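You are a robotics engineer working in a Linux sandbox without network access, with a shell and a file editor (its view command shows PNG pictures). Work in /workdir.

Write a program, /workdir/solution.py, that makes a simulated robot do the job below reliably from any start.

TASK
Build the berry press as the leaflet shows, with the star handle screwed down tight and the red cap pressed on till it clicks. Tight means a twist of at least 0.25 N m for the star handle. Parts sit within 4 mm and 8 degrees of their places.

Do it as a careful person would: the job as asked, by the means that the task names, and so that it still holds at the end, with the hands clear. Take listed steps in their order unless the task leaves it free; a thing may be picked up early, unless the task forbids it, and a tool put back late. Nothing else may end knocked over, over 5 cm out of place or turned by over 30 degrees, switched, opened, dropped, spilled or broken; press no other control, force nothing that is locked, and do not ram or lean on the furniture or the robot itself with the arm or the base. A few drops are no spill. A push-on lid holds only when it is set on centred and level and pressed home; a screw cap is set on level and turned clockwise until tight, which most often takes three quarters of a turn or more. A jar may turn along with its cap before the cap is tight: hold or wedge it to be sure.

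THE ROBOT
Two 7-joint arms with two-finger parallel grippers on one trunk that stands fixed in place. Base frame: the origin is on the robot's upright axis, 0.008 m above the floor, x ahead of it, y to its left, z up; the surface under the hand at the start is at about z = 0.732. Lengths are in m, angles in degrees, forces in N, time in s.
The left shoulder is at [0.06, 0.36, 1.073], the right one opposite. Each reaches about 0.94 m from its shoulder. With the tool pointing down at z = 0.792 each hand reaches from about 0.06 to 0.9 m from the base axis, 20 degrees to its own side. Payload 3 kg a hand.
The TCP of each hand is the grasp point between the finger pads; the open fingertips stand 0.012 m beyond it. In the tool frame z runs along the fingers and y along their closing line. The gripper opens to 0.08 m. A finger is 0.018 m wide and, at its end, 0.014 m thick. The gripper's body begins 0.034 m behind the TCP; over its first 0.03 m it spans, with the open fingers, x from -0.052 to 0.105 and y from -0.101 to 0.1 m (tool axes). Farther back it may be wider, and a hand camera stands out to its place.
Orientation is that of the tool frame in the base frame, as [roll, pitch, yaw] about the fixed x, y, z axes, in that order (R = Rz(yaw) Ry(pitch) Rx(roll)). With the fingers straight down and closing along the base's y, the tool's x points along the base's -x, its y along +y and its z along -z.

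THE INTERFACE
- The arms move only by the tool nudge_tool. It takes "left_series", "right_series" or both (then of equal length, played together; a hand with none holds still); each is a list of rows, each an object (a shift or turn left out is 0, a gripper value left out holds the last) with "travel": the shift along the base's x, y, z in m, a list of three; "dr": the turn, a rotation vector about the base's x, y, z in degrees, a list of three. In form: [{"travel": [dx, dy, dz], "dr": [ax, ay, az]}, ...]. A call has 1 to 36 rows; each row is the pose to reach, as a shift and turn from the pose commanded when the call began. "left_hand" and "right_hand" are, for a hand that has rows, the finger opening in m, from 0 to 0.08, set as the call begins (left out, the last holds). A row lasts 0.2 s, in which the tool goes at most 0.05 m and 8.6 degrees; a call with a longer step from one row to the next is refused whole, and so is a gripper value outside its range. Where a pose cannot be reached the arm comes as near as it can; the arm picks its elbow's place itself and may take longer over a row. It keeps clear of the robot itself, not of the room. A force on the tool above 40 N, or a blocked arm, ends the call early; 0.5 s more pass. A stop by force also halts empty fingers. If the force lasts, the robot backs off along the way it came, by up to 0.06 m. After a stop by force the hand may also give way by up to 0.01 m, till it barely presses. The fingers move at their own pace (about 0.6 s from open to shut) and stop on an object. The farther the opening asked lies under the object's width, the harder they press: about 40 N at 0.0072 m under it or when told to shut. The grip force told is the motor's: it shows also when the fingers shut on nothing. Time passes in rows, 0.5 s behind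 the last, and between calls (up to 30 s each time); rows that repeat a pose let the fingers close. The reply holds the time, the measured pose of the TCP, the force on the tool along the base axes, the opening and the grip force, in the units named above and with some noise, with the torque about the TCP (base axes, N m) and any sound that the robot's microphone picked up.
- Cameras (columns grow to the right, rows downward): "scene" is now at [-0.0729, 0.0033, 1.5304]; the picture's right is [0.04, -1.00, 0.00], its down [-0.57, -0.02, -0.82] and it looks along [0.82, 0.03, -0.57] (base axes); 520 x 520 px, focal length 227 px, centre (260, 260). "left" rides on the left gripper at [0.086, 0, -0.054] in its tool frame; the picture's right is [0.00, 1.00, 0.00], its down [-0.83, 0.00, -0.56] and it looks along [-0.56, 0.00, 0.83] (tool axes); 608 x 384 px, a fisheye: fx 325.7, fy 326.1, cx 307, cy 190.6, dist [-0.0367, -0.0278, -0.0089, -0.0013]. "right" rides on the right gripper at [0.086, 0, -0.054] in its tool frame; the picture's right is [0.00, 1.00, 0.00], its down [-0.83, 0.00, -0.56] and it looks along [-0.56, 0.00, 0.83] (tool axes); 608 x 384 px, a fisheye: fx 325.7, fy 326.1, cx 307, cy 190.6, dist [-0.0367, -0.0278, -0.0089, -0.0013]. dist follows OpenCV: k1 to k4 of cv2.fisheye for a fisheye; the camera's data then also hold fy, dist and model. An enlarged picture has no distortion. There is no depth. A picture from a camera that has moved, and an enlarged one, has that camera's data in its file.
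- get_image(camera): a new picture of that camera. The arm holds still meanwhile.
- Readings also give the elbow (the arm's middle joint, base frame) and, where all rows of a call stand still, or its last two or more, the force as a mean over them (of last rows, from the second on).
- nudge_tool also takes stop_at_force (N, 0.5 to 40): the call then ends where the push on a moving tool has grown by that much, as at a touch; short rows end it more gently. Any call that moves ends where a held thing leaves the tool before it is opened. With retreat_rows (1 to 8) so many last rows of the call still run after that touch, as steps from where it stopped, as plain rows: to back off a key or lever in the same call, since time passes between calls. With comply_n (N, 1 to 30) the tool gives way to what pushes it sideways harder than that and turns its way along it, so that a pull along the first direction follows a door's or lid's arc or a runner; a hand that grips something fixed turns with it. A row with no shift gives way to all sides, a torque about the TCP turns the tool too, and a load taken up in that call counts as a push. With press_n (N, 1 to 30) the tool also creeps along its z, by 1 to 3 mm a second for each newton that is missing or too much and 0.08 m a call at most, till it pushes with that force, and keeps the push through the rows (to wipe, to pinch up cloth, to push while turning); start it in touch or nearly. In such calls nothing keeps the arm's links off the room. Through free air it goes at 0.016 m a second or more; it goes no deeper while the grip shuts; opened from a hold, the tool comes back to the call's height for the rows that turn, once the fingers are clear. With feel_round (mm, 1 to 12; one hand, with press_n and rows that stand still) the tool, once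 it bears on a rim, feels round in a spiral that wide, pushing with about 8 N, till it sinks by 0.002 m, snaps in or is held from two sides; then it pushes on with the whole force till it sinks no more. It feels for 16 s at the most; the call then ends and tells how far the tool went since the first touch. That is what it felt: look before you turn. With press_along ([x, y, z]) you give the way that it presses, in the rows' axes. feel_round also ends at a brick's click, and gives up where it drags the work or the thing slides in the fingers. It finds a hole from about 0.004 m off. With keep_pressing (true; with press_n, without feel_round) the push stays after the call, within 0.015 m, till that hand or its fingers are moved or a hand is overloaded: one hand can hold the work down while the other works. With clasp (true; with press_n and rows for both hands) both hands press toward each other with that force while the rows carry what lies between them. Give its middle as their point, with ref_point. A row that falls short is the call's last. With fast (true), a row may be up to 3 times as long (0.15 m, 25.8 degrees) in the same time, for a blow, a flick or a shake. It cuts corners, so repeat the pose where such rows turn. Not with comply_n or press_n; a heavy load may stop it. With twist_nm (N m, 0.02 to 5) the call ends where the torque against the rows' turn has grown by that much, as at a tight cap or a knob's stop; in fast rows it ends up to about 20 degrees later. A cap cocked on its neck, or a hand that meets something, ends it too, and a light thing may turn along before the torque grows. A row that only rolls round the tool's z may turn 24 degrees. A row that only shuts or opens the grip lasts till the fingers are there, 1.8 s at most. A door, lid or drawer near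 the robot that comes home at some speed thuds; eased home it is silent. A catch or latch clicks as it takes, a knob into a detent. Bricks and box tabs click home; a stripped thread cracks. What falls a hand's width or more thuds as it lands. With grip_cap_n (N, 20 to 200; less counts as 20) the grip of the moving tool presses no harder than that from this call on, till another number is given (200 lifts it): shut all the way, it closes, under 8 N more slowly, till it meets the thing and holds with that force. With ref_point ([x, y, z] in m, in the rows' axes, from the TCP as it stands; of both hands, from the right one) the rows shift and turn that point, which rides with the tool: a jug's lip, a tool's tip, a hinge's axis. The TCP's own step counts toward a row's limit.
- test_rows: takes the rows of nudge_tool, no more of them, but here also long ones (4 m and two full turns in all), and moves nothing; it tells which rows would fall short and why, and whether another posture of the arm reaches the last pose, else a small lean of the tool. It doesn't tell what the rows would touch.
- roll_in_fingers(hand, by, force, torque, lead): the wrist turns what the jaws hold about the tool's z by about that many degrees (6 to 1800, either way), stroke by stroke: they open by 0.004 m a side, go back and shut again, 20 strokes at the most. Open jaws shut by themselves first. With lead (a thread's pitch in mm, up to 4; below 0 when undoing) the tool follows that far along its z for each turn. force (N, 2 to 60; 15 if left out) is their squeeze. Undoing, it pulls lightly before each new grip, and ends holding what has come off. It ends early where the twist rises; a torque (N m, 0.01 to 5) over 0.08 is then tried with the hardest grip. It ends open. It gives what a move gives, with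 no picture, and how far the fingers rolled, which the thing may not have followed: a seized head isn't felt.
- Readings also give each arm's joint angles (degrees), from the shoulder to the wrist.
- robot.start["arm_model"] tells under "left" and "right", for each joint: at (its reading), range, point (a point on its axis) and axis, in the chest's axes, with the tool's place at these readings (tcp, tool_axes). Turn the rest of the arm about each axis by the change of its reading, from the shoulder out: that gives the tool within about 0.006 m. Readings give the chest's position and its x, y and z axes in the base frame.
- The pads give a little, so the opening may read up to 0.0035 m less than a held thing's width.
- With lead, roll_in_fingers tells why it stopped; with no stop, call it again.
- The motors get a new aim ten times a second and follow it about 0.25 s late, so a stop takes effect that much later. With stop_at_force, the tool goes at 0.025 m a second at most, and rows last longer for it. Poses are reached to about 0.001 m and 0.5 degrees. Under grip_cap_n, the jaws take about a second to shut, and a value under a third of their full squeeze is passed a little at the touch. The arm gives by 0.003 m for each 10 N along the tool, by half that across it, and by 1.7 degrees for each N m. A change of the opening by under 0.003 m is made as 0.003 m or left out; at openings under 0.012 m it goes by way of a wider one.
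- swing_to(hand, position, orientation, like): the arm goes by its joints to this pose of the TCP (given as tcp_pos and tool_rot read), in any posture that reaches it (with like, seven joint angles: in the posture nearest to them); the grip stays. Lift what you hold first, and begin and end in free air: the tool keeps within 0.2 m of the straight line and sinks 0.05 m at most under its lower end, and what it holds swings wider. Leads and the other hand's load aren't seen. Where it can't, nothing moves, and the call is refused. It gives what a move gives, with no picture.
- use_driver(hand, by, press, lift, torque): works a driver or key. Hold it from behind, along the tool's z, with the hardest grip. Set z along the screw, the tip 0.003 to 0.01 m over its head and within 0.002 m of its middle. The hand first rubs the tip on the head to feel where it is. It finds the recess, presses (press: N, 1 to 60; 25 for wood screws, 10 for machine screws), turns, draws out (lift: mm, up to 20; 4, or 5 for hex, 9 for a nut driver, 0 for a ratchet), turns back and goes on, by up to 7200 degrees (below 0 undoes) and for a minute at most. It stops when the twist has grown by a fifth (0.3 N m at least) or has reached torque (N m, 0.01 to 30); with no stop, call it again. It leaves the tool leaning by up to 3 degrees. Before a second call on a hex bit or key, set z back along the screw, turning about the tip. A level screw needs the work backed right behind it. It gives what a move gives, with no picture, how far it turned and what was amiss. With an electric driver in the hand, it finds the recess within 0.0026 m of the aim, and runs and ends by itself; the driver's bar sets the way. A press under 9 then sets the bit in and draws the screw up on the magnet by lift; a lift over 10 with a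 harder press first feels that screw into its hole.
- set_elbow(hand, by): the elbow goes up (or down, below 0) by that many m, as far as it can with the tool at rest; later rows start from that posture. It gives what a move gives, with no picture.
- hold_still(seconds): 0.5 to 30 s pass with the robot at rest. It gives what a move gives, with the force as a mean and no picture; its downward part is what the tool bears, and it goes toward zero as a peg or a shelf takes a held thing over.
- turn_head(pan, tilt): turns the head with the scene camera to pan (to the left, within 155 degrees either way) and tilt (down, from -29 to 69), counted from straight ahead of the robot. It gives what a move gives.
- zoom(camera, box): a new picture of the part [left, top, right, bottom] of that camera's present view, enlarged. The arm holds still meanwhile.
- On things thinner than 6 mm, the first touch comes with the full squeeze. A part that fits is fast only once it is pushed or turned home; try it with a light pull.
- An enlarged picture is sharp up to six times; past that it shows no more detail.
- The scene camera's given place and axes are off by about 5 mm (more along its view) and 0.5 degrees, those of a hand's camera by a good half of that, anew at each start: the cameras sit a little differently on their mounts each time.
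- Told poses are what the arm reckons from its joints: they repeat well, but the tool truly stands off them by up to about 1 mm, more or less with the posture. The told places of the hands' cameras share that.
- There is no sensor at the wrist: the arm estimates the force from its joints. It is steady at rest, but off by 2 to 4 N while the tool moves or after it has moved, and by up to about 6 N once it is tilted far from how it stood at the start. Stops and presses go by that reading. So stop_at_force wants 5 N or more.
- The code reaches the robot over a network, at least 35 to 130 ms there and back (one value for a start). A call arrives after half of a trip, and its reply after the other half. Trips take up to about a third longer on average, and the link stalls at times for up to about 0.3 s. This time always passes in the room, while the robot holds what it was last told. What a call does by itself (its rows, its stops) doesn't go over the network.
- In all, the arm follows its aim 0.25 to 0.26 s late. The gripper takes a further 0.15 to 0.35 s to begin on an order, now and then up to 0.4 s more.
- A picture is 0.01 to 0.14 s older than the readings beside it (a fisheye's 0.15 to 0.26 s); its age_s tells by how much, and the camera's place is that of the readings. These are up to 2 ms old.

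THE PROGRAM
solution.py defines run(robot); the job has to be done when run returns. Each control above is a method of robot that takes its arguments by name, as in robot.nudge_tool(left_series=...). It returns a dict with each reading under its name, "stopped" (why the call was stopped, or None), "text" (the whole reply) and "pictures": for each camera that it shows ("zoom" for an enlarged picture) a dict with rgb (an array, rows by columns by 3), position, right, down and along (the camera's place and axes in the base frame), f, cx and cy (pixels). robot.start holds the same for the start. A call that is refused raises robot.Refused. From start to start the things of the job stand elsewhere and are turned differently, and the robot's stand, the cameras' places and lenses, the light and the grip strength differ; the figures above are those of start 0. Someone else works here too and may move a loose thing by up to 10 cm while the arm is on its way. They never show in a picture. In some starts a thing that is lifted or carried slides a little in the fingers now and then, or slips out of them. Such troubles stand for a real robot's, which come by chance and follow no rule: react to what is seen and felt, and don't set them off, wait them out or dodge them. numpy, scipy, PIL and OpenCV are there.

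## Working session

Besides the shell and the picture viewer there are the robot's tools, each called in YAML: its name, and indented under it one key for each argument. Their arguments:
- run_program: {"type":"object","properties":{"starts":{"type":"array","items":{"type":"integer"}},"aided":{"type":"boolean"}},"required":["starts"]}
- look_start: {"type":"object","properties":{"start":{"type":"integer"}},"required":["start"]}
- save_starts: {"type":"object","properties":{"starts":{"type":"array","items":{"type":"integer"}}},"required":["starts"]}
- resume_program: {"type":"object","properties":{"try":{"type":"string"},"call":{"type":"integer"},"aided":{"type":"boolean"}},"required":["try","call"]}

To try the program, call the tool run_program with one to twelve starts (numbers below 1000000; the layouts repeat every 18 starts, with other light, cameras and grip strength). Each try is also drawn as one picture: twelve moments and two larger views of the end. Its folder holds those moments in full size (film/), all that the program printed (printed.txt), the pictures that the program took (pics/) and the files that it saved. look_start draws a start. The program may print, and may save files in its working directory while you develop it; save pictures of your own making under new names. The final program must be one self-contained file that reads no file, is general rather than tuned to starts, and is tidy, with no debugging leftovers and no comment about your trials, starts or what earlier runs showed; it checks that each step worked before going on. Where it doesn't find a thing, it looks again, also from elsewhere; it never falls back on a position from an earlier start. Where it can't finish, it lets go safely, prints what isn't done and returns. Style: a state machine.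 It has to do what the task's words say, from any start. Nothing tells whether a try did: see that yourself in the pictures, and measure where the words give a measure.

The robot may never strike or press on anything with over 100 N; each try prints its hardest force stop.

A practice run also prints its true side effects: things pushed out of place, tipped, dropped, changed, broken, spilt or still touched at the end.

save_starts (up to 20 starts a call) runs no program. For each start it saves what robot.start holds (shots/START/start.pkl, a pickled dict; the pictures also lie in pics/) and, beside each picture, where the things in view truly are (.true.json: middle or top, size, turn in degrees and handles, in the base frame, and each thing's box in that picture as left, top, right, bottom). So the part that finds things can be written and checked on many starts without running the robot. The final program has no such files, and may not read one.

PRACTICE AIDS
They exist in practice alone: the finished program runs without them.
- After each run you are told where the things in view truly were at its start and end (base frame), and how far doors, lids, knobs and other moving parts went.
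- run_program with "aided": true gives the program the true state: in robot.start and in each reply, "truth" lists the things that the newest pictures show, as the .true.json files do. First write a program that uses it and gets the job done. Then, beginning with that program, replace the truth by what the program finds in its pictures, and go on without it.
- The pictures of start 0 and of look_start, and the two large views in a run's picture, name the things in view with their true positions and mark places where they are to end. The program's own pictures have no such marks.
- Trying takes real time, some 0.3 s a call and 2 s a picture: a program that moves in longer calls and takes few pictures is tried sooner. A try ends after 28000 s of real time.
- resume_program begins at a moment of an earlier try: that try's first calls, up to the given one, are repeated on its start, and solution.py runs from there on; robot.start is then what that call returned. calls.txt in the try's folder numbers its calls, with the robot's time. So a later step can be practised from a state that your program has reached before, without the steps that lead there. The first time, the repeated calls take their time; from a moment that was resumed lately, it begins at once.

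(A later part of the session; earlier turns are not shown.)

View /workdir/all.png

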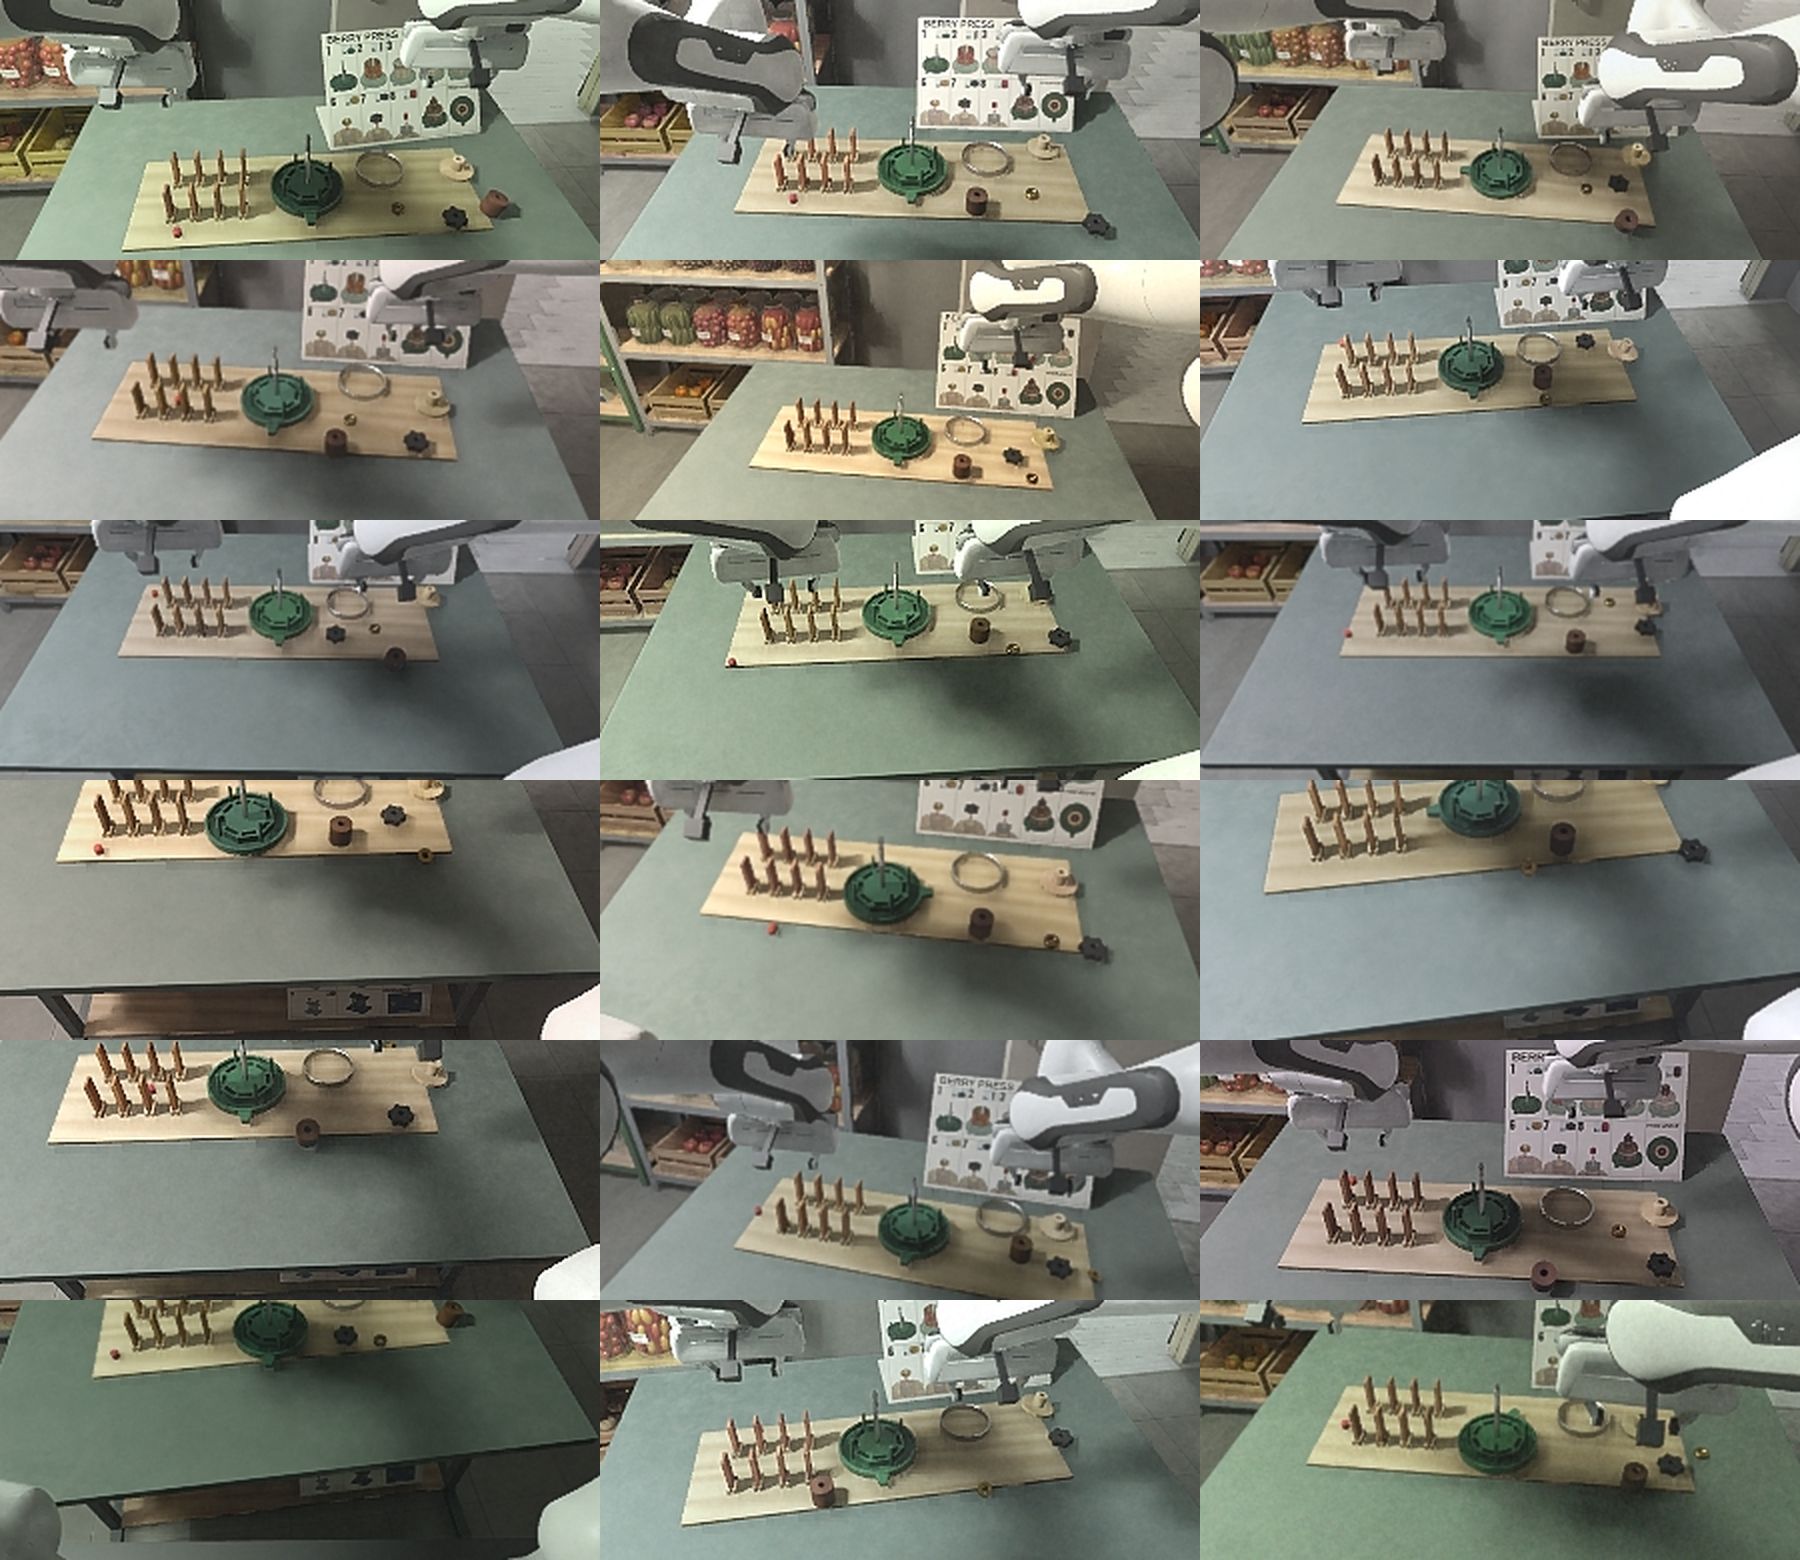

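```bash
cd /workdir; cat > tab2.py <<'E'
import json,pickle,numpy as np
for s in range(18):
    th={}
    for c in ['scene','left','right']:
        for t in json.load(open(f'shots/{s}/pics/000_{c}.true.json'))['things']:
            th[(t['name'],tuple(t['centre']))]=t
    st=pickle.load(open(f'shots/{s}/start.pkl','rb'))
    print('---',s,st['left_tcp_pos'],st['right_tcp_pos'],st.get('head pan, tilt'), st['pictures']['scene']['f'])
    o=''
    for k,t in th.items():
        if 'stave' in t['name']: continue
        o+=f" {t['name'].split()[-1]} {t['centre'][0]:.3f},{t['centre'][1]:.3f}"+(f" y{t['yaw']:.0f}" if t['name'].split()[-1] in('pan','leaflet','board') else '')+(f" T{t['tilt']}" if t['tilt'] else '')+';'
    print(o)
E
python3 tab2.py
cat > solution.py <<'E'
import numpy as np
from PIL import Image
from scipy.spatial.transform import Rotation as Rot
def run(robot):
    st=robot.start
    T={t['name']:t for t in st['truth']}
    last=[st]
    def go(h,p,R=None):
        s=last[0]
        p0=np.array(s[h+'_tcp_pos']); R0=Rot.from_euler('xyz',s[h+'_tool_rot'],degrees=True)
        d=np.array(p)-p0
        rv=np.zeros(3) if R is None else (R*R0.inv()).as_rotvec(degrees=True)
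        n=int(max(np.linalg.norm(d)/0.04,np.linalg.norm(rv)/8))+1
        rows=[{'travel':list(d*(i+1)/n),'dr':list(rv*(i+1)/n)} for i in range(n)]
        last[0]=robot.nudge_tool(**{h+'_series':rows})
        print(last[0]['text'],last[0]['pictures'].keys())
    def proj(c,p):
        v=np.array(p)-c['position']
        return c['cx']+c['f']*v@c['right']/(v@c['along']),c['cy']+c['f']*v@c['down']/(v@c['along'])
    go('right',[0.4,-0.55,1.1])
    c=st['pictures']['scene']
    u,v=proj(c,T['berry press leaflet']['centre'])
    r=robot.zoom(camera='scene',box=[int(u-48),int(v-48),int(u+48),int(v+48)])
    print(r['text'],{k:(v if k!='rgb' else v.shape) for k,v in r['pictures']['zoom'].items()})
    u,v=proj(c,T['berry press pan']['centre'])
    r=robot.zoom(camera='scene',box=[int(u-43),int(v-43),int(u+43),int(v+43)])
    D=Rot.from_euler('xyz',[180,0,180],degrees=True)
    L=T['berry press leaflet']['centre']
    go('right',[L[0]-0.22,L[1]-0.04,0.98],Rot.from_euler('y',-25,degrees=True)*D)
    r=robot.get_image(camera='right')
    for b in ([100,40,300,240],[200,40,400,240],[300,40,500,240],[100,140,300,340],[200,140,400,340],[300,140,500,340]):
        r=robot.zoom(camera='right',box=b)
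        print({k:(v if k!='rgb' else v.shape) for k,v in r['pictures']['zoom'].items()})
    P=T['berry press pan']['centre']
    go('right',[P[0]-0.03,P[1],0.96],D)
    r=robot.get_image(camera='right')
    r=robot.zoom(camera='right',box=[170,0,440,270])
    go('right',[P[0]-0.03,P[1]-0.3,0.9],D)
    r=robot.get_image(camera='right')
    go('left',[P[0]-0.13,P[1]+0.22,0.89],D)
    r=robot.get_image(camera='left')
    r=robot.zoom(camera='left',box=[170,0,440,270])
E
```

```text
--- 0 [0.5519, 0.2935, 1.0769] [0.5987, -0.2524, 1.096] [2.1, 34.6] 227.3
 pan 0.654,0.003 y-84; hoop 0.734,-0.169; plate 0.742,-0.358; block 0.625,-0.408 T16; washer 0.616,-0.198; handle 0.586,-0.315; cap 0.532,0.273; leaflet 0.951,-0.240 y-78;
--- 1 [0.4897, 0.319, 1.0254] [0.6148, -0.1651, 1.0946] [7.5, 33.9] 232.5
 pan 0.739,0.089 y-86; hoop 0.814,-0.085; plate 0.870,-0.230; block 0.657,-0.060; washer 0.710,-0.187; handle 0.635,-0.309 T2; cap 0.630,0.346; board 0.746,0.090 y-86;
--- 2 [0.6626, 0.1968, 1.0789] [0.4566, -0.2545, 1.0605] [-1.8, 35.3] 196.8
 pan 0.654,-0.010 y174; hoop 0.703,-0.218; plate 0.712,-0.403; block 0.488,-0.309 T23; washer 0.598,-0.241; handle 0.605,-0.324; cap 0.688,0.212; board 0.659,-0.010 y-96;
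--- 3 [0.5204, 0.3839, 1.06] [0.6512, -0.1891, 0.9905] [2.6, 38.6] 237.4
 pan 0.696,0.090 y-92; hoop 0.781,-0.109; plate 0.713,-0.266; block 0.575,-0.043; washer 0.658,-0.078; handle 0.593,-0.212; cap 0.699,0.318; leaflet 0.964,-0.173 y-93;
--- 4 [0.3557, 0.6585, 1.0735] [0.6688, -0.1858, 1.0879] [2.9, 30.1] 205.1
 pan 0.791,0.044 y-93; hoop 0.842,-0.139; plate 0.818,-0.364 T11; block 0.690,-0.116; washer 0.673,-0.292; handle 0.740,-0.256; cap 0.810,0.356; board 0.798,0.044 y-93;
--- 5 [0.5569, 0.1396, 1.0745] [0.5411, -0.3439, 1.0145] [-10.2, 43.9] 212.2
 pan 0.651,-0.080 y-95; hoop 0.697,-0.264; plate 0.653,-0.486 T11; block 0.585,-0.246; washer 0.528,-0.239; handle 0.697,-0.392; cap 0.809,0.247; leaflet 0.893,-0.402 y-94;
--- 6 [0.4964, 0.1831, 1.0732] [0.4787, -0.2147, 1.0109] [-3.8, 45.6] 200.6
 pan 0.647,-0.011 y-95; hoop 0.694,-0.196; plate 0.704,-0.420 T12; block 0.488,-0.274 T16; washer 0.598,-0.252; handle 0.577,-0.147; cap 0.765,0.333; board 0.654,-0.012 y-95;
--- 7 [0.5399, 0.0941, 1.0216] [0.4701, -0.2882, 1.0324] [-8.4, 42.9] 225.1
 pan 0.703,-0.126 y-96; hoop 0.752,-0.345; plate 0.739,-0.493; block 0.619,-0.309; washer 0.563,-0.373; handle 0.571,-0.487; cap 0.622,0.256; board 0.710,-0.126 y-96;
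--- 8 [0.4976, 0.1395, 1.0609] [0.4856, -0.2685, 1.0167] [-3.8, 43.4] 209.6
 pan 0.696,-0.060 y-94; hoop 0.745,-0.244; plate 0.719,-0.466 T12; block 0.587,-0.236; washer 0.738,-0.364; handle 0.628,-0.424; cap 0.666,0.326; board 0.703,-0.061 y-94;
--- 9 [0.5447, 0.1793, 1.0475] [0.624, -0.2728, 1.0072] [-5.0, 49.0] 261.1
 pan 0.697,0.035 y96; hoop 0.778,-0.172; plate 0.769,-0.361; block 0.636,-0.153; washer 0.575,-0.313 T21; handle 0.677,-0.270; cap 0.642,0.324; board 0.733,0.010 y-93;
--- 10 [0.4587, 0.3094, 1.0308] [0.6137, -0.1641, 1.0274] [4.8, 45.9] 236.4
 pan 0.585,0.085 y3; hoop 0.667,-0.105; plate 0.650,-0.281; block 0.512,-0.107; washer 0.493,-0.247; handle 0.481,-0.321 T2; cap 0.474,0.308 T90; leaflet 0.888,-0.175 y-93;
--- 11 [0.5306, 0.2235, 1.0681] [0.4838, -0.1947, 1.1043] [-6.1, 50.5] 263.8
 pan 0.687,-0.039 y-174; hoop 0.751,-0.221; plate 0.762,-0.429 T14; block 0.574,-0.197; washer 0.528,-0.128 T28; handle 0.536,-0.441 T2; cap 0.788,0.239; board 0.658,-0.038 y-88;
--- 12 [0.5516, 0.2584, 1.0231] [0.4887, -0.2183, 1.0086] [-4.6, 50.8] 240.8
 pan 0.646,0.051 y-92; hoop 0.703,-0.130; plate 0.672,-0.356 T11; block 0.510,-0.068 T20; washer 0.775,-0.285 T35; handle 0.546,-0.261; cap 0.662,0.255; board 0.653,0.051 y-92;
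--- 13 [0.5831, 0.3458, 1.0213] [0.6072, -0.127, 1.0153] [10.0, 32.2] 227.2
 pan 0.680,0.119 y-93; hoop 0.771,-0.081; plate 0.759,-0.210; block 0.664,-0.122; washer 0.635,-0.274 T34; handle 0.632,-0.201; cap 0.693,0.504; board 0.687,0.118 y-93;
--- 14 [0.6341, 0.2434, 1.0032] [0.6726, -0.1868, 1.0344] [-0.8, 35.4] 246.2
 pan 0.652,0.027 y-94; hoop 0.702,-0.157; plate 0.683,-0.353; block 0.511,-0.089 T20; washer 0.635,-0.258; handle 0.539,-0.317; cap 0.797,0.330; leaflet 0.907,-0.238 y-93;
--- 15 [0.5218, 0.3129, 1.0376] [0.6196, -0.1984, 1.0643] [-0.6, 53.0] 227.7
 pan 0.619,0.060 y-90; hoop 0.759,-0.112; plate 0.770,-0.278; block 0.669,-0.349 T17; washer 0.602,-0.184; handle 0.608,-0.107; cap 0.565,0.394; board 0.683,0.061 y-83;
--- 16 [0.6324, 0.1587, 1.0343] [0.5416, -0.2278, 1.0224] [-7.2, 37.6] 252.2
 pan 0.692,-0.057 y-89; hoop 0.763,-0.264; plate 0.798,-0.450 T15; block 0.587,0.060; washer 0.568,-0.259 T27; handle 0.685,-0.462 T2; board 0.699,-0.057 y-89;
--- 17 [0.529, 0.4322, 1.1158] [0.4059, -0.0645, 1.1056] [9.9, 39.0] 250.2
 pan 0.680,0.157 y77; hoop 0.783,-0.014; plate 0.775,-0.137; block 0.610,-0.120; washer 0.730,-0.265; handle 0.664,-0.193; cap 0.666,0.501;
```

run_program:
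  starts: [0]
  aided: true

```text
start 0: the program ran to its end; ended at 16 s after 19 calls; force stops 0; side effects: none; picture: runs/002_start0/film.png
truly, at the start (base frame, m): berry press pan middle [0.654, 0.003, 0.826], turned -84.0 degrees; oak stave middle [0.695, 0.153, 0.786], turned -84.0 degrees; oak stave middle [0.69, 0.205, 0.786], turned -84.0 degrees; oak stave middle [0.685, 0.257, 0.786], turned -84.0 degrees; oak stave middle [0.679, 0.308, 0.786], turned -84.0 degrees; oak stave middle [0.596, 0.143, 0.786], turned -84.0 degrees; oak stave middle [0.591, 0.195, 0.786], turned -84.0 degrees; oak stave middle [0.585, 0.246, 0.786], turned -84.0 degrees; oak stave middle [0.58, 0.298, 0.786], turned -84.0 degrees; basket hoop middle [0.734, -0.169, 0.75], turned -84.0 degrees; pressing plate middle [0.742, -0.358, 0.762], turned -84.0 degrees; spacer block middle [0.625, -0.408, 0.76], turned 82.0 degrees; thrust washer middle [0.616, -0.198, 0.746], turned 47.0 degrees; star handle middle [0.586, -0.315, 0.753], turned 3.0 degrees; spindle cap middle [0.532, 0.273, 0.751], turned -131.0 degrees; berry press leaflet middle [0.951, -0.24, 0.865], turned -78.0 degrees
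truly, at the end (base frame, m): berry press pan middle [0.654, 0.003, 0.826], turned -84.0 degrees; oak stave middle [0.695, 0.153, 0.786], turned -84.0 degrees; oak stave middle [0.69, 0.205, 0.786], turned -84.0 degrees; oak stave middle [0.685, 0.257, 0.786], turned -84.0 degrees; oak stave middle [0.679, 0.308, 0.786], turned -84.0 degrees; oak stave middle [0.596, 0.143, 0.786], turned -84.0 degrees; oak stave middle [0.591, 0.195, 0.786], turned -84.0 degrees; oak stave middle [0.585, 0.246, 0.786], turned -84.0 degrees; oak stave middle [0.58, 0.298, 0.786], turned -84.0 degrees; basket hoop middle [0.734, -0.169, 0.75], turned -84.0 degrees; pressing plate middle [0.742, -0.358, 0.762], turned -84.0 degrees; spacer block middle [0.625, -0.408, 0.76], turned 82.0 degrees; thrust washer middle [0.616, -0.198, 0.746], turned 47.0 degrees; star handle middle [0.586, -0.315, 0.753], turned 3.0 degrees; spindle cap middle [0.532, 0.273, 0.751], turned -131.0 degrees; press parts board middle [0.661, 0.004, 0.744], turned -84.0 degrees
rray([ 0.8596, -0.0028, -0.5111]), 'f': 761.1, 'cx': 17.5, 'cy': 145.2, 'age_s': 0.224, 'rgb': (608, 608, 3)}
time_s: 10.2
left_tcp_pos: [0.552, 0.2935, 1.0765]
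left_tool_rot: [180.0, 0.0, 180.0]
left_contact_force: [-1.6, 0.9, 0.7]
left_torque: [0.11, -0.08, 0.06]
left_width: 0.0799
left_grip_force: 0.0
left_joint angles: [4.0, -8.9, 3.5, 127.9, 0.7, 61.0, 7.2]
left_elbow: [0.0921, 0.353, 1.3979]
right_tcp_pos: [0.6238, 0.0032, 0.96]
right_tool_rot: [-179.9, -0.2, -179.9]
right_contact_force: [0.6, -0.2, -2.2]
right_torque: [0.02, 0.07, 0.02]
right_width: 0.0799
right_grip_force: 0.0
right_joint angles: [27.6, 27.7, 6.0, 96.7, -3.4, 56.0, 34.7]
right_elbow: [0.2499, -0.251, 1.3149]
right joints allow a turn about the tool's z of: [90.0, -270.0]
chest position: [-0.0001, 0.0001, 1.073]
chest axes: [[1.0, 0.0001, 0.0], [-0.0001, 1.0, -0.0001], [0.0, 0.0001, 1.0]]
head pan, tilt: [2.1, 34.6] dict_keys([])
time_s: 13.5
left_tcp_pos: [0.552, 0.2933, 1.0766]
left_tool_rot: [180.0, -0.1, 180.0]
left_contact_force: [-1.6, 0.9, 0.6]
left_torque: [0.13, -0.11, 0.05]
left_width: 0.0799
left_grip_force: 0.1
left_joint angles: [4.0, -8.9, 3.5, 127.9, 0.7, 61.0, 7.2]
left_elbow: [0.0921, 0.353, 1.3979]
right_tcp_pos: [0.6245, -0.2948, 0.9]
right_tool_rot: [179.9, -0.1, 179.8]
right_contact_force: [0.2, -0.7, -0.6]
right_torque: [0.12, -0.12, 0.1]
right_width: 0.0799
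right_grip_force: 0.1
right_joint angles: [7.5, 17.2, -1.0, 123.2, 0.6, 39.6, 6.3]
right_elbow: [0.2311, -0.3391, 1.3499]
right joints allow a turn about the tool's z of: [120.0, -250.0]
chest position: [-0.0001, 0.0, 1.073]
chest axes: [[1.0, 0.0, 0.0], [0.0, 1.0, 0.0], [0.0, 0.0, 1.0]]
head pan, tilt: [2.1, 34.6] dict_keys([])
time_s: 15.4
left_tcp_pos: [0.5236, 0.223, 0.8904]
left_tool_rot: [180.0, -0.1, 180.0]
left_contact_force: [-1.0, 0.7, 0.0]
left_torque: [-0.02, -0.07, -0.03]
left_width: 0.0799
left_grip_force: 0.2
left_joint angles: [8.3, 7.0, 8.0, 140.6, -1.8, 32.6, 17.8]
left_elbow: [0.1759, 0.331, 1.377]
right_tcp_pos: [0.6245, -0.2949, 0.9001]
right_tool_rot: [179.9, 0.0, 179.7]
right_contact_force: [0.2, -0.8, -0.5]
right_torque: [0.13, -0.14, 0.0]
right_width: 0.0799
right_grip_force: 0.0
right_joint angles: [7.5, 17.2, -1.0, 123.2, 0.7, 39.6, 6.3]
right_elbow: [0.2311, -0.3391, 1.3499]
left joints allow a turn about the tool's z of: [230.0, -100.0]
chest position: [-0.0001, 0.0, 1.073]
chest axes: [[1.0, 0.0, 0.0], [0.0, 1.0, 0.0], [0.0, 0.0, 1.0]]
head pan, tilt: [2.1, 34.6] dict_keys([])
```

```bash
cd /workdir; ls runs/002_start0 runs/002_start0/pics; cat runs/002_start0/calls.txt | cut -c1-200; grep -n "rgb" runs/002_start0/printed.txt | cut -c1-400
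```

```text
runs/002_start0:
calls.txt
film
film.png
pics
printed.txt
solution.py

runs/002_start0/pics:
000_left.json
000_left.png
000_right.json
000_right.png
000_scene.json
000_scene.png
002_zoom.json
002_zoom.png
003_zoom.json
003_zoom.png
006_right.json
006_right.png
007_zoom.json
007_zoom.png
008_zoom.json
008_zoom.png
009_zoom.json
009_zoom.png
010_zoom.json
010_zoom.png
011_zoom.json
011_zoom.png
012_zoom.json
012_zoom.png
014_right.json
014_right.png
015_zoom.json
015_zoom.png
018_right.json
018_right.png
020_left.json
020_left.png
021_zoom.json
021_zoom.png
1 3.2 s nudge_tool
2 3.2 s zoom
3 3.4 s zoom
4 7.1 s nudge_tool
5 7.2 s get_image
6 7.3 s zoom
7 7.4 s zoom
8 7.5 s zoom
9 7.6 s zoom
10 7.7 s zoom
11 7.8 s zoom
12 10.2 s nudge_tool
13 10.3 s get_image
14 10.4 s zoom
15 13.5 s nudge_tool
16 13.6 s get_image
17 15.4 s nudge_tool
18 15.5 s get_image
19 15.6 s zoom
22:5.42 times; it has an f, cx and cy of its own {'position': array([-0.0728,  0.0034,  1.5304]), 'right': array([ 0.0362, -0.9993,  0.    ]), 'down': array([-0.5677, -0.0206, -0.823 ]), 'along': array([ 0.8225,  0.0298, -0.5681]), 'f': 1231.0, 'cx': -21.7, 'cy': 292.5, 'age_s': 0.14, 'rgb': (520, 520, 3)}
44:{'position': array([ 0.6298, -0.2809,  0.9918]), 'right': array([ 0.0019,  1.    , -0.0022]), 'down': array([0.5109, 0.0009, 0.8597]), 'along': array([ 0.8597, -0.0027, -0.5109]), 'f': 721.9, 'cx': 623.6, 'cy': 464.3, 'age_s': 0.223, 'rgb': (608, 608, 3)}
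45:{'position': array([ 0.6298, -0.2809,  0.9917]), 'right': array([ 0.0019,  1.    , -0.0023]), 'down': array([0.511 , 0.001 , 0.8596]), 'along': array([ 0.8596, -0.0027, -0.511 ]), 'f': 869.6, 'cx': 326.9, 'cy': 464.4, 'age_s': 0.233, 'rgb': (608, 608, 3)}
46:{'position': array([ 0.6298, -0.2809,  0.9918]), 'right': array([ 0.0019,  1.    , -0.0023]), 'down': array([0.511 , 0.001 , 0.8596]), 'along': array([ 0.8596, -0.0027, -0.511 ]), 'f': 759.4, 'cx': 17.5, 'cy': 466.1, 'age_s': 0.233, 'rgb': (608, 608, 3)}
47:{'position': array([ 0.6298, -0.2809,  0.9917]), 'right': array([ 0.0019,  1.    , -0.0024]), 'down': array([0.511 , 0.0011, 0.8596]), 'along': array([ 0.8596, -0.0028, -0.511 ]), 'f': 723.8, 'cx': 623.6, 'cy': 146.8, 'age_s': 0.234, 'rgb': (608, 608, 3)}
48:{'position': array([ 0.6298, -0.2809,  0.9917]), 'right': array([ 0.0019,  1.    , -0.0024]), 'down': array([0.5111, 0.0011, 0.8596]), 'along': array([ 0.8596, -0.0028, -0.5111]), 'f': 871.2, 'cx': 327.2, 'cy': 146.9, 'age_s': 0.234, 'rgb': (608, 608, 3)}
49:{'position': array([ 0.6298, -0.2809,  0.9917]), 'right': array([ 0.0019,  1.    , -0.0024]), 'down': array([0.5111, 0.0011, 0.8596]), 'along': array([ 0.8596, -0.0028, -0.5111]), 'f': 761.1, 'cx': 17.5, 'cy': 145.2, 'age_s': 0.224, 'rgb': (608, 608, 3)}
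```

```bash
cd /workdir; cat > mont.py <<'E'
import sys
from PIL import Image
# mont.py out cols rot scale files...
out,cols,rot,sc=sys.argv[1],int(sys.argv[2]),int(sys.argv[3]),float(sys.argv[4])
ims=[Image.open(f).convert('RGB').rotate(rot,expand=True) for f in sys.argv[5:]]
ims=[i.resize((int(i.width*sc),int(i.height*sc)),Image.LANCZOS) for i in ims]
w=max(i.width for i in ims);h=max(i.height for i in ims)
W=Image.new('RGB',(w*cols,h*((len(ims)+cols-1)//cols)))
for k,i in enumerate(ims): W.paste(i,((k%cols)*w,(k//cols)*h))
W.save(out)
E
P=runs/002_start0/pics; python3 mont.py a.png 3 180 1 $P/012_zoom.png $P/011_zoom.png $P/010_zoom.png $P/009_zoom.png $P/008_zoom.png $P/007_zoom.png;  python3 mont.py b.png 3 180 1 $P/015_zoom.png $P/021_zoom.png $P/003_zoom.png $P/014_right.png $P/018_right.png $P/020_left.png
```

```text
(no output)
```

View /workdir/a.png

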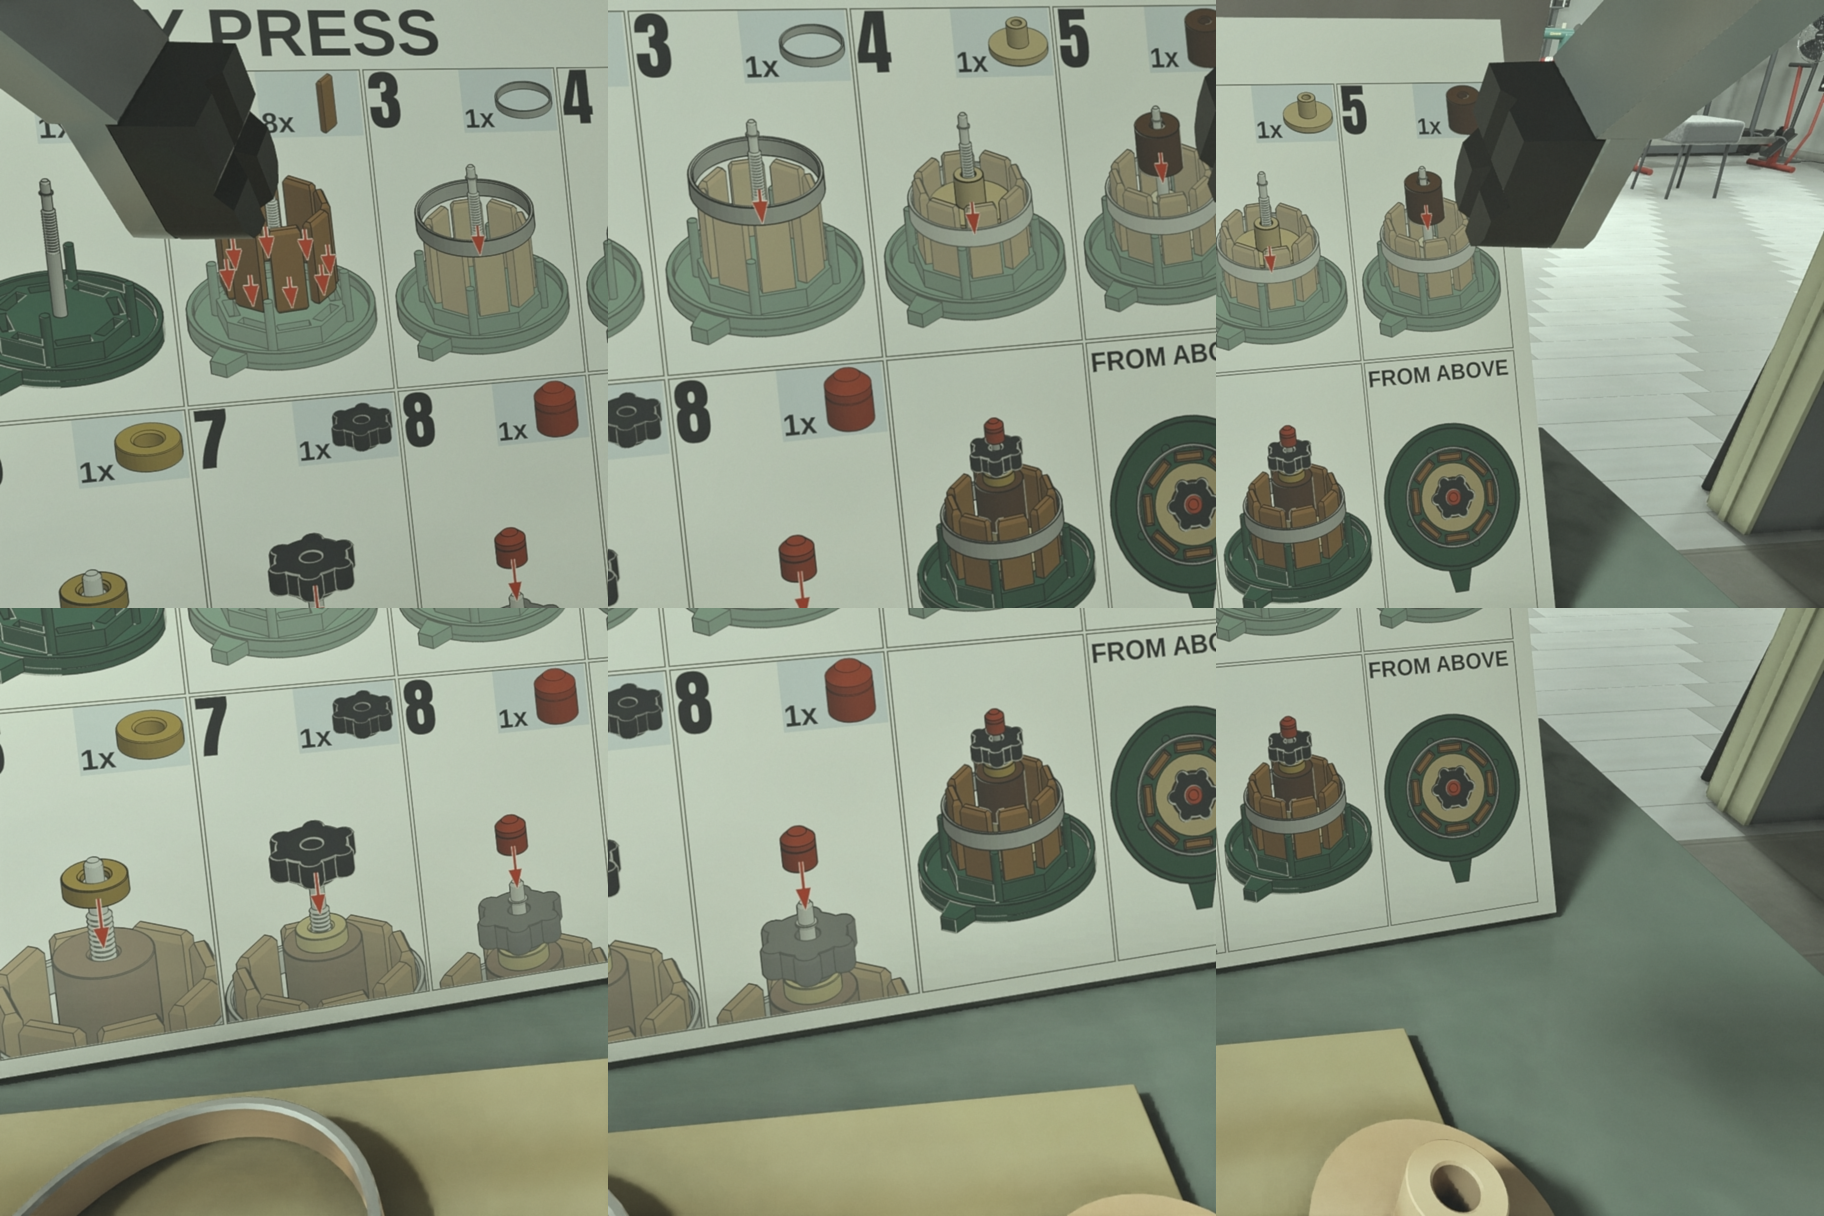

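View /workdir/b.png

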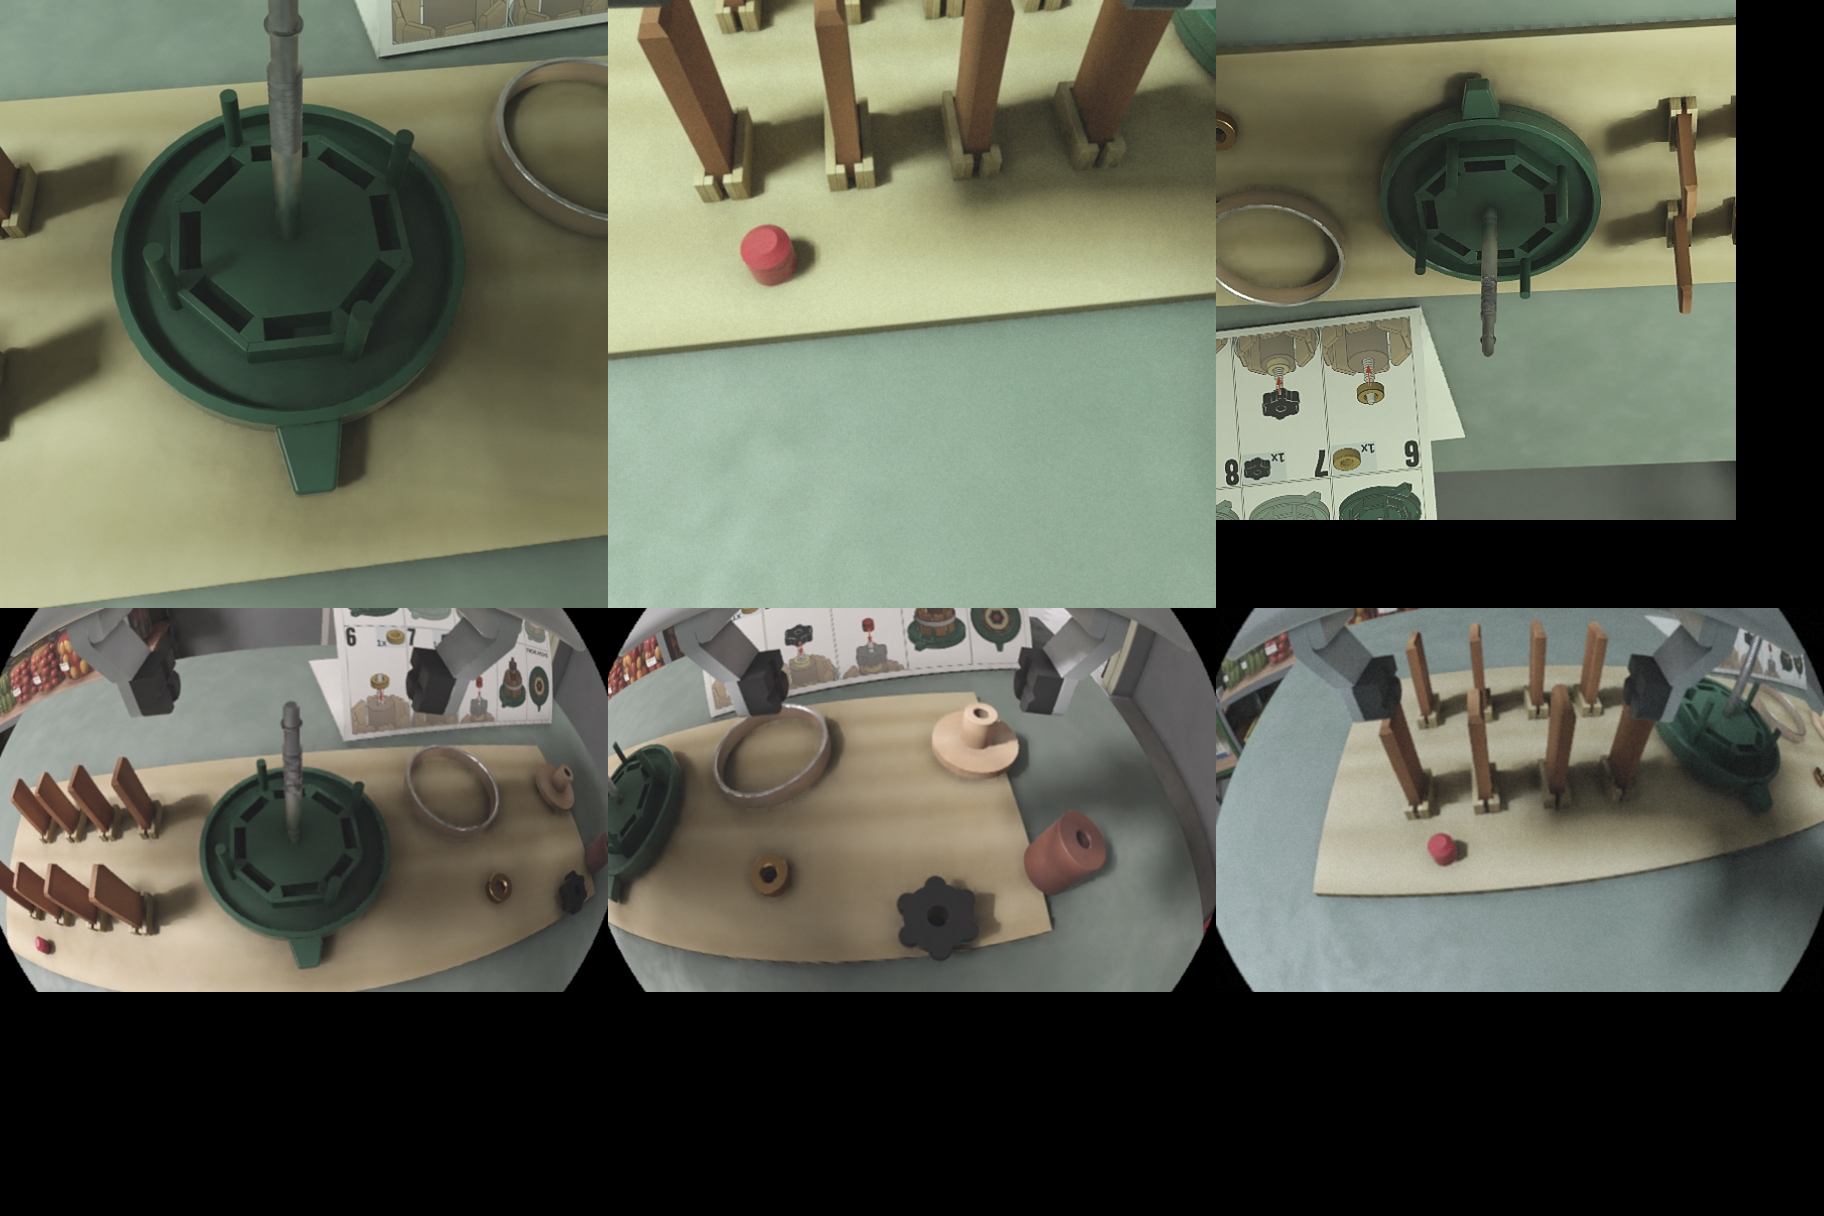

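```bash
cd /workdir; cat > exlib.py <<'E'
import numpy as np, pickle, json, time
from scipy.spatial.transform import Rotation as Rot
D=Rot.from_euler('xyz',[180,0,180],degrees=True)
def ori(head=0,tilt=0,flip=False):
    R=Rot.from_euler('z',head,degrees=True)*Rot.from_euler('y',-tilt,degrees=True)*D
    return R*Rot.from_euler('z',180,degrees=True) if flip else R
class X:
    def __init__(s,robot):
        s.r=robot; s.last=robot.start
    def pose(s,h):
        return np.array(s.last[h+'_tcp_pos']),Rot.from_euler('xyz',s.last[h+'_tool_rot'],degrees=True)
    def show(s,h,tag=''):
        l=s.last
        print(tag,l['time_s'],h,l[h+'_tcp_pos'],l[h+'_tool_rot'],'F',l[h+'_contact_force'],'T',l[h+'_torque'],'w',l[h+'_width'],l[h+'_grip_force'],'q',l[h+'_joint angles'],l['stopped'],[x for x in l['text'].split('\n') if not x.startswith(('left_','right_','chest','head','time_s')) and 'joints allow' not in x])
    def go(s,h,p,R=None,w=None,step=0.04,hold=0,rv=None,**kw):
        p0,R0=s.pose(h)
        d=np.array(p)-p0
        if rv is None: rv=np.zeros(3) if R is None else (R*R0.inv()).as_rotvec(degrees=True)
        return s.by(h,d,rv,w,step,hold,**kw)
    def by(s,h,d,rv=(0,0,0),w=None,step=0.04,hold=0,**kw):
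        d=np.array(d,float);rv=np.array(rv,float)
        n=min(36-hold,int(max(np.linalg.norm(d)/step,np.linalg.norm(rv)/8))+1)
        rows=[{'travel':list(d*(i+1)/n),'dr':list(rv*(i+1)/n)} for i in range(n)]
        rows+=rows[-1:]*hold
        if w is not None: kw[h+'_hand']=w
        s.last=s.r.nudge_tool(**{h+'_series':rows},**kw)
        s.show(h)
        return s.last
    def swing(s,h,p,R,**kw):
        try:
            s.last=s.r.swing_to(hand=h,position=list(map(float,p)),orientation=list(R.as_euler('xyz',degrees=True)),**kw)
            s.show(h,'swing')
        except s.r.Refused as e: print('REFUSED',e)
    def szoom(s,p,half=44):
        c=s.r.start['pictures']['scene'] if 'scene' in s.r.start['pictures'] else s.r.get_image(camera='scene')['pictures']['scene']
        v=np.array(p)-c['position']
        u,v=c['cx']+c['f']*v@c['right']/(v@c['along']),c['cy']+c['f']*v@c['down']/(v@c['along'])
        u=int(np.clip(u,half,520-half));v=int(np.clip(v,half,520-half))
        return s.r.zoom(camera='scene',box=[u-half,v-half,u+half,v+half])
    def hzoom(s,h,p,half):
        p0,R=s.pose(h)
        q=R.inv().apply(np.array(p)-p0)-[0.086,0,-0.054]
        x,y,z=q[1],q@[-0.8275,0,-0.5615],q@[-0.5615,0,0.8275]
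        r=np.hypot(x,y);t=np.arctan2(r,z);t*=1-0.0367*t*t-0.0278*t**4
        u=int(np.clip(307+325.7*t*x/r,half,608-half));v=int(np.clip(190.6+326*t*y/r,half,384-half))
        return s.r.zoom(camera=h,box=[u-half,v-half,u+half,v+half])
E
cp exlib.py solution.py; cat >> solution.py <<'E'
def run(robot):
    x=X(robot)
    T={t['name']:t for t in robot.start['truth']}
    print(T['berry press pan'])
    c=robot.start['pictures']['scene']
    x.go('right',[0.4,-0.55,1.1])
    # gripper side views
    p=np.array([0.45,0.0,1.1])
    v=p-c['position'];v/=np.linalg.norm(v)
    z=np.array([0,-1.,0]); z-=v*(v@z)
    for y in (v,np.cross(z,v)):
        R=Rot.from_matrix(np.array([np.cross(y,z),y,z]).T)
        x.swing('left',p,R)
        x.szoom(p+[0,0.07,0],70)
        x.szoom(p+[0,0.03,0],43)
        x.by('left',[0,0,0],w=0.009,hold=5)
        x.szoom(p+[0,0.03,0],43)
        robot.get_image(camera='left')
        x.by('left',[0,0,0],w=0.08,hold=5)
    x.swing('left',[0.5,0.3,1.05],D)
    P=np.array(T['berry press pan']['centre']);P[:2]=[0.666,0.004]
    x.go('left',[0.6,0.0,0.98],D)
    x.go('left',[0.6,0.0,0.88],ori(0,50))
    x.hzoom('left',P+[0,0,0.06],100)
    x.hzoom('left',P+[0,0,0.0],190)
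    x.hzoom('left',P+[0,0,-0.06],120)
    x.go('left',[0.6,0.0,0.98],D)
    x.go('left',[0.5,0.29,0.98],D)
    x.go('left',[0.53,0.293,0.87],ori(6,50))
    x.hzoom('left',[0.58,0.298,0.786],150)
    x.hzoom('left',[0.58,0.298,0.82],60)
    x.go('left',[0.58,0.298,0.9],ori(6,0),w=0.035)
    x.go('left',[0.58,0.298,0.82],ori(6,0))
    x.by('left',[0,0,0],w=0.0,hold=5)
    robot.get_image(camera='left')
    x.by('left',[0,0,0.01],step=0.003)
    x.by('left',[0,0,0.2])
    robot.get_image(camera='left')
    for y in (v,np.cross(z,v)):
        R=Rot.from_matrix(np.array([np.cross(y,z),y,z]).T)
        x.swing('left',p,R)
        r=x.szoom(p+[0,-0.03,0],43)
        print(r['truth'])
E
```

```text
(no output)
```

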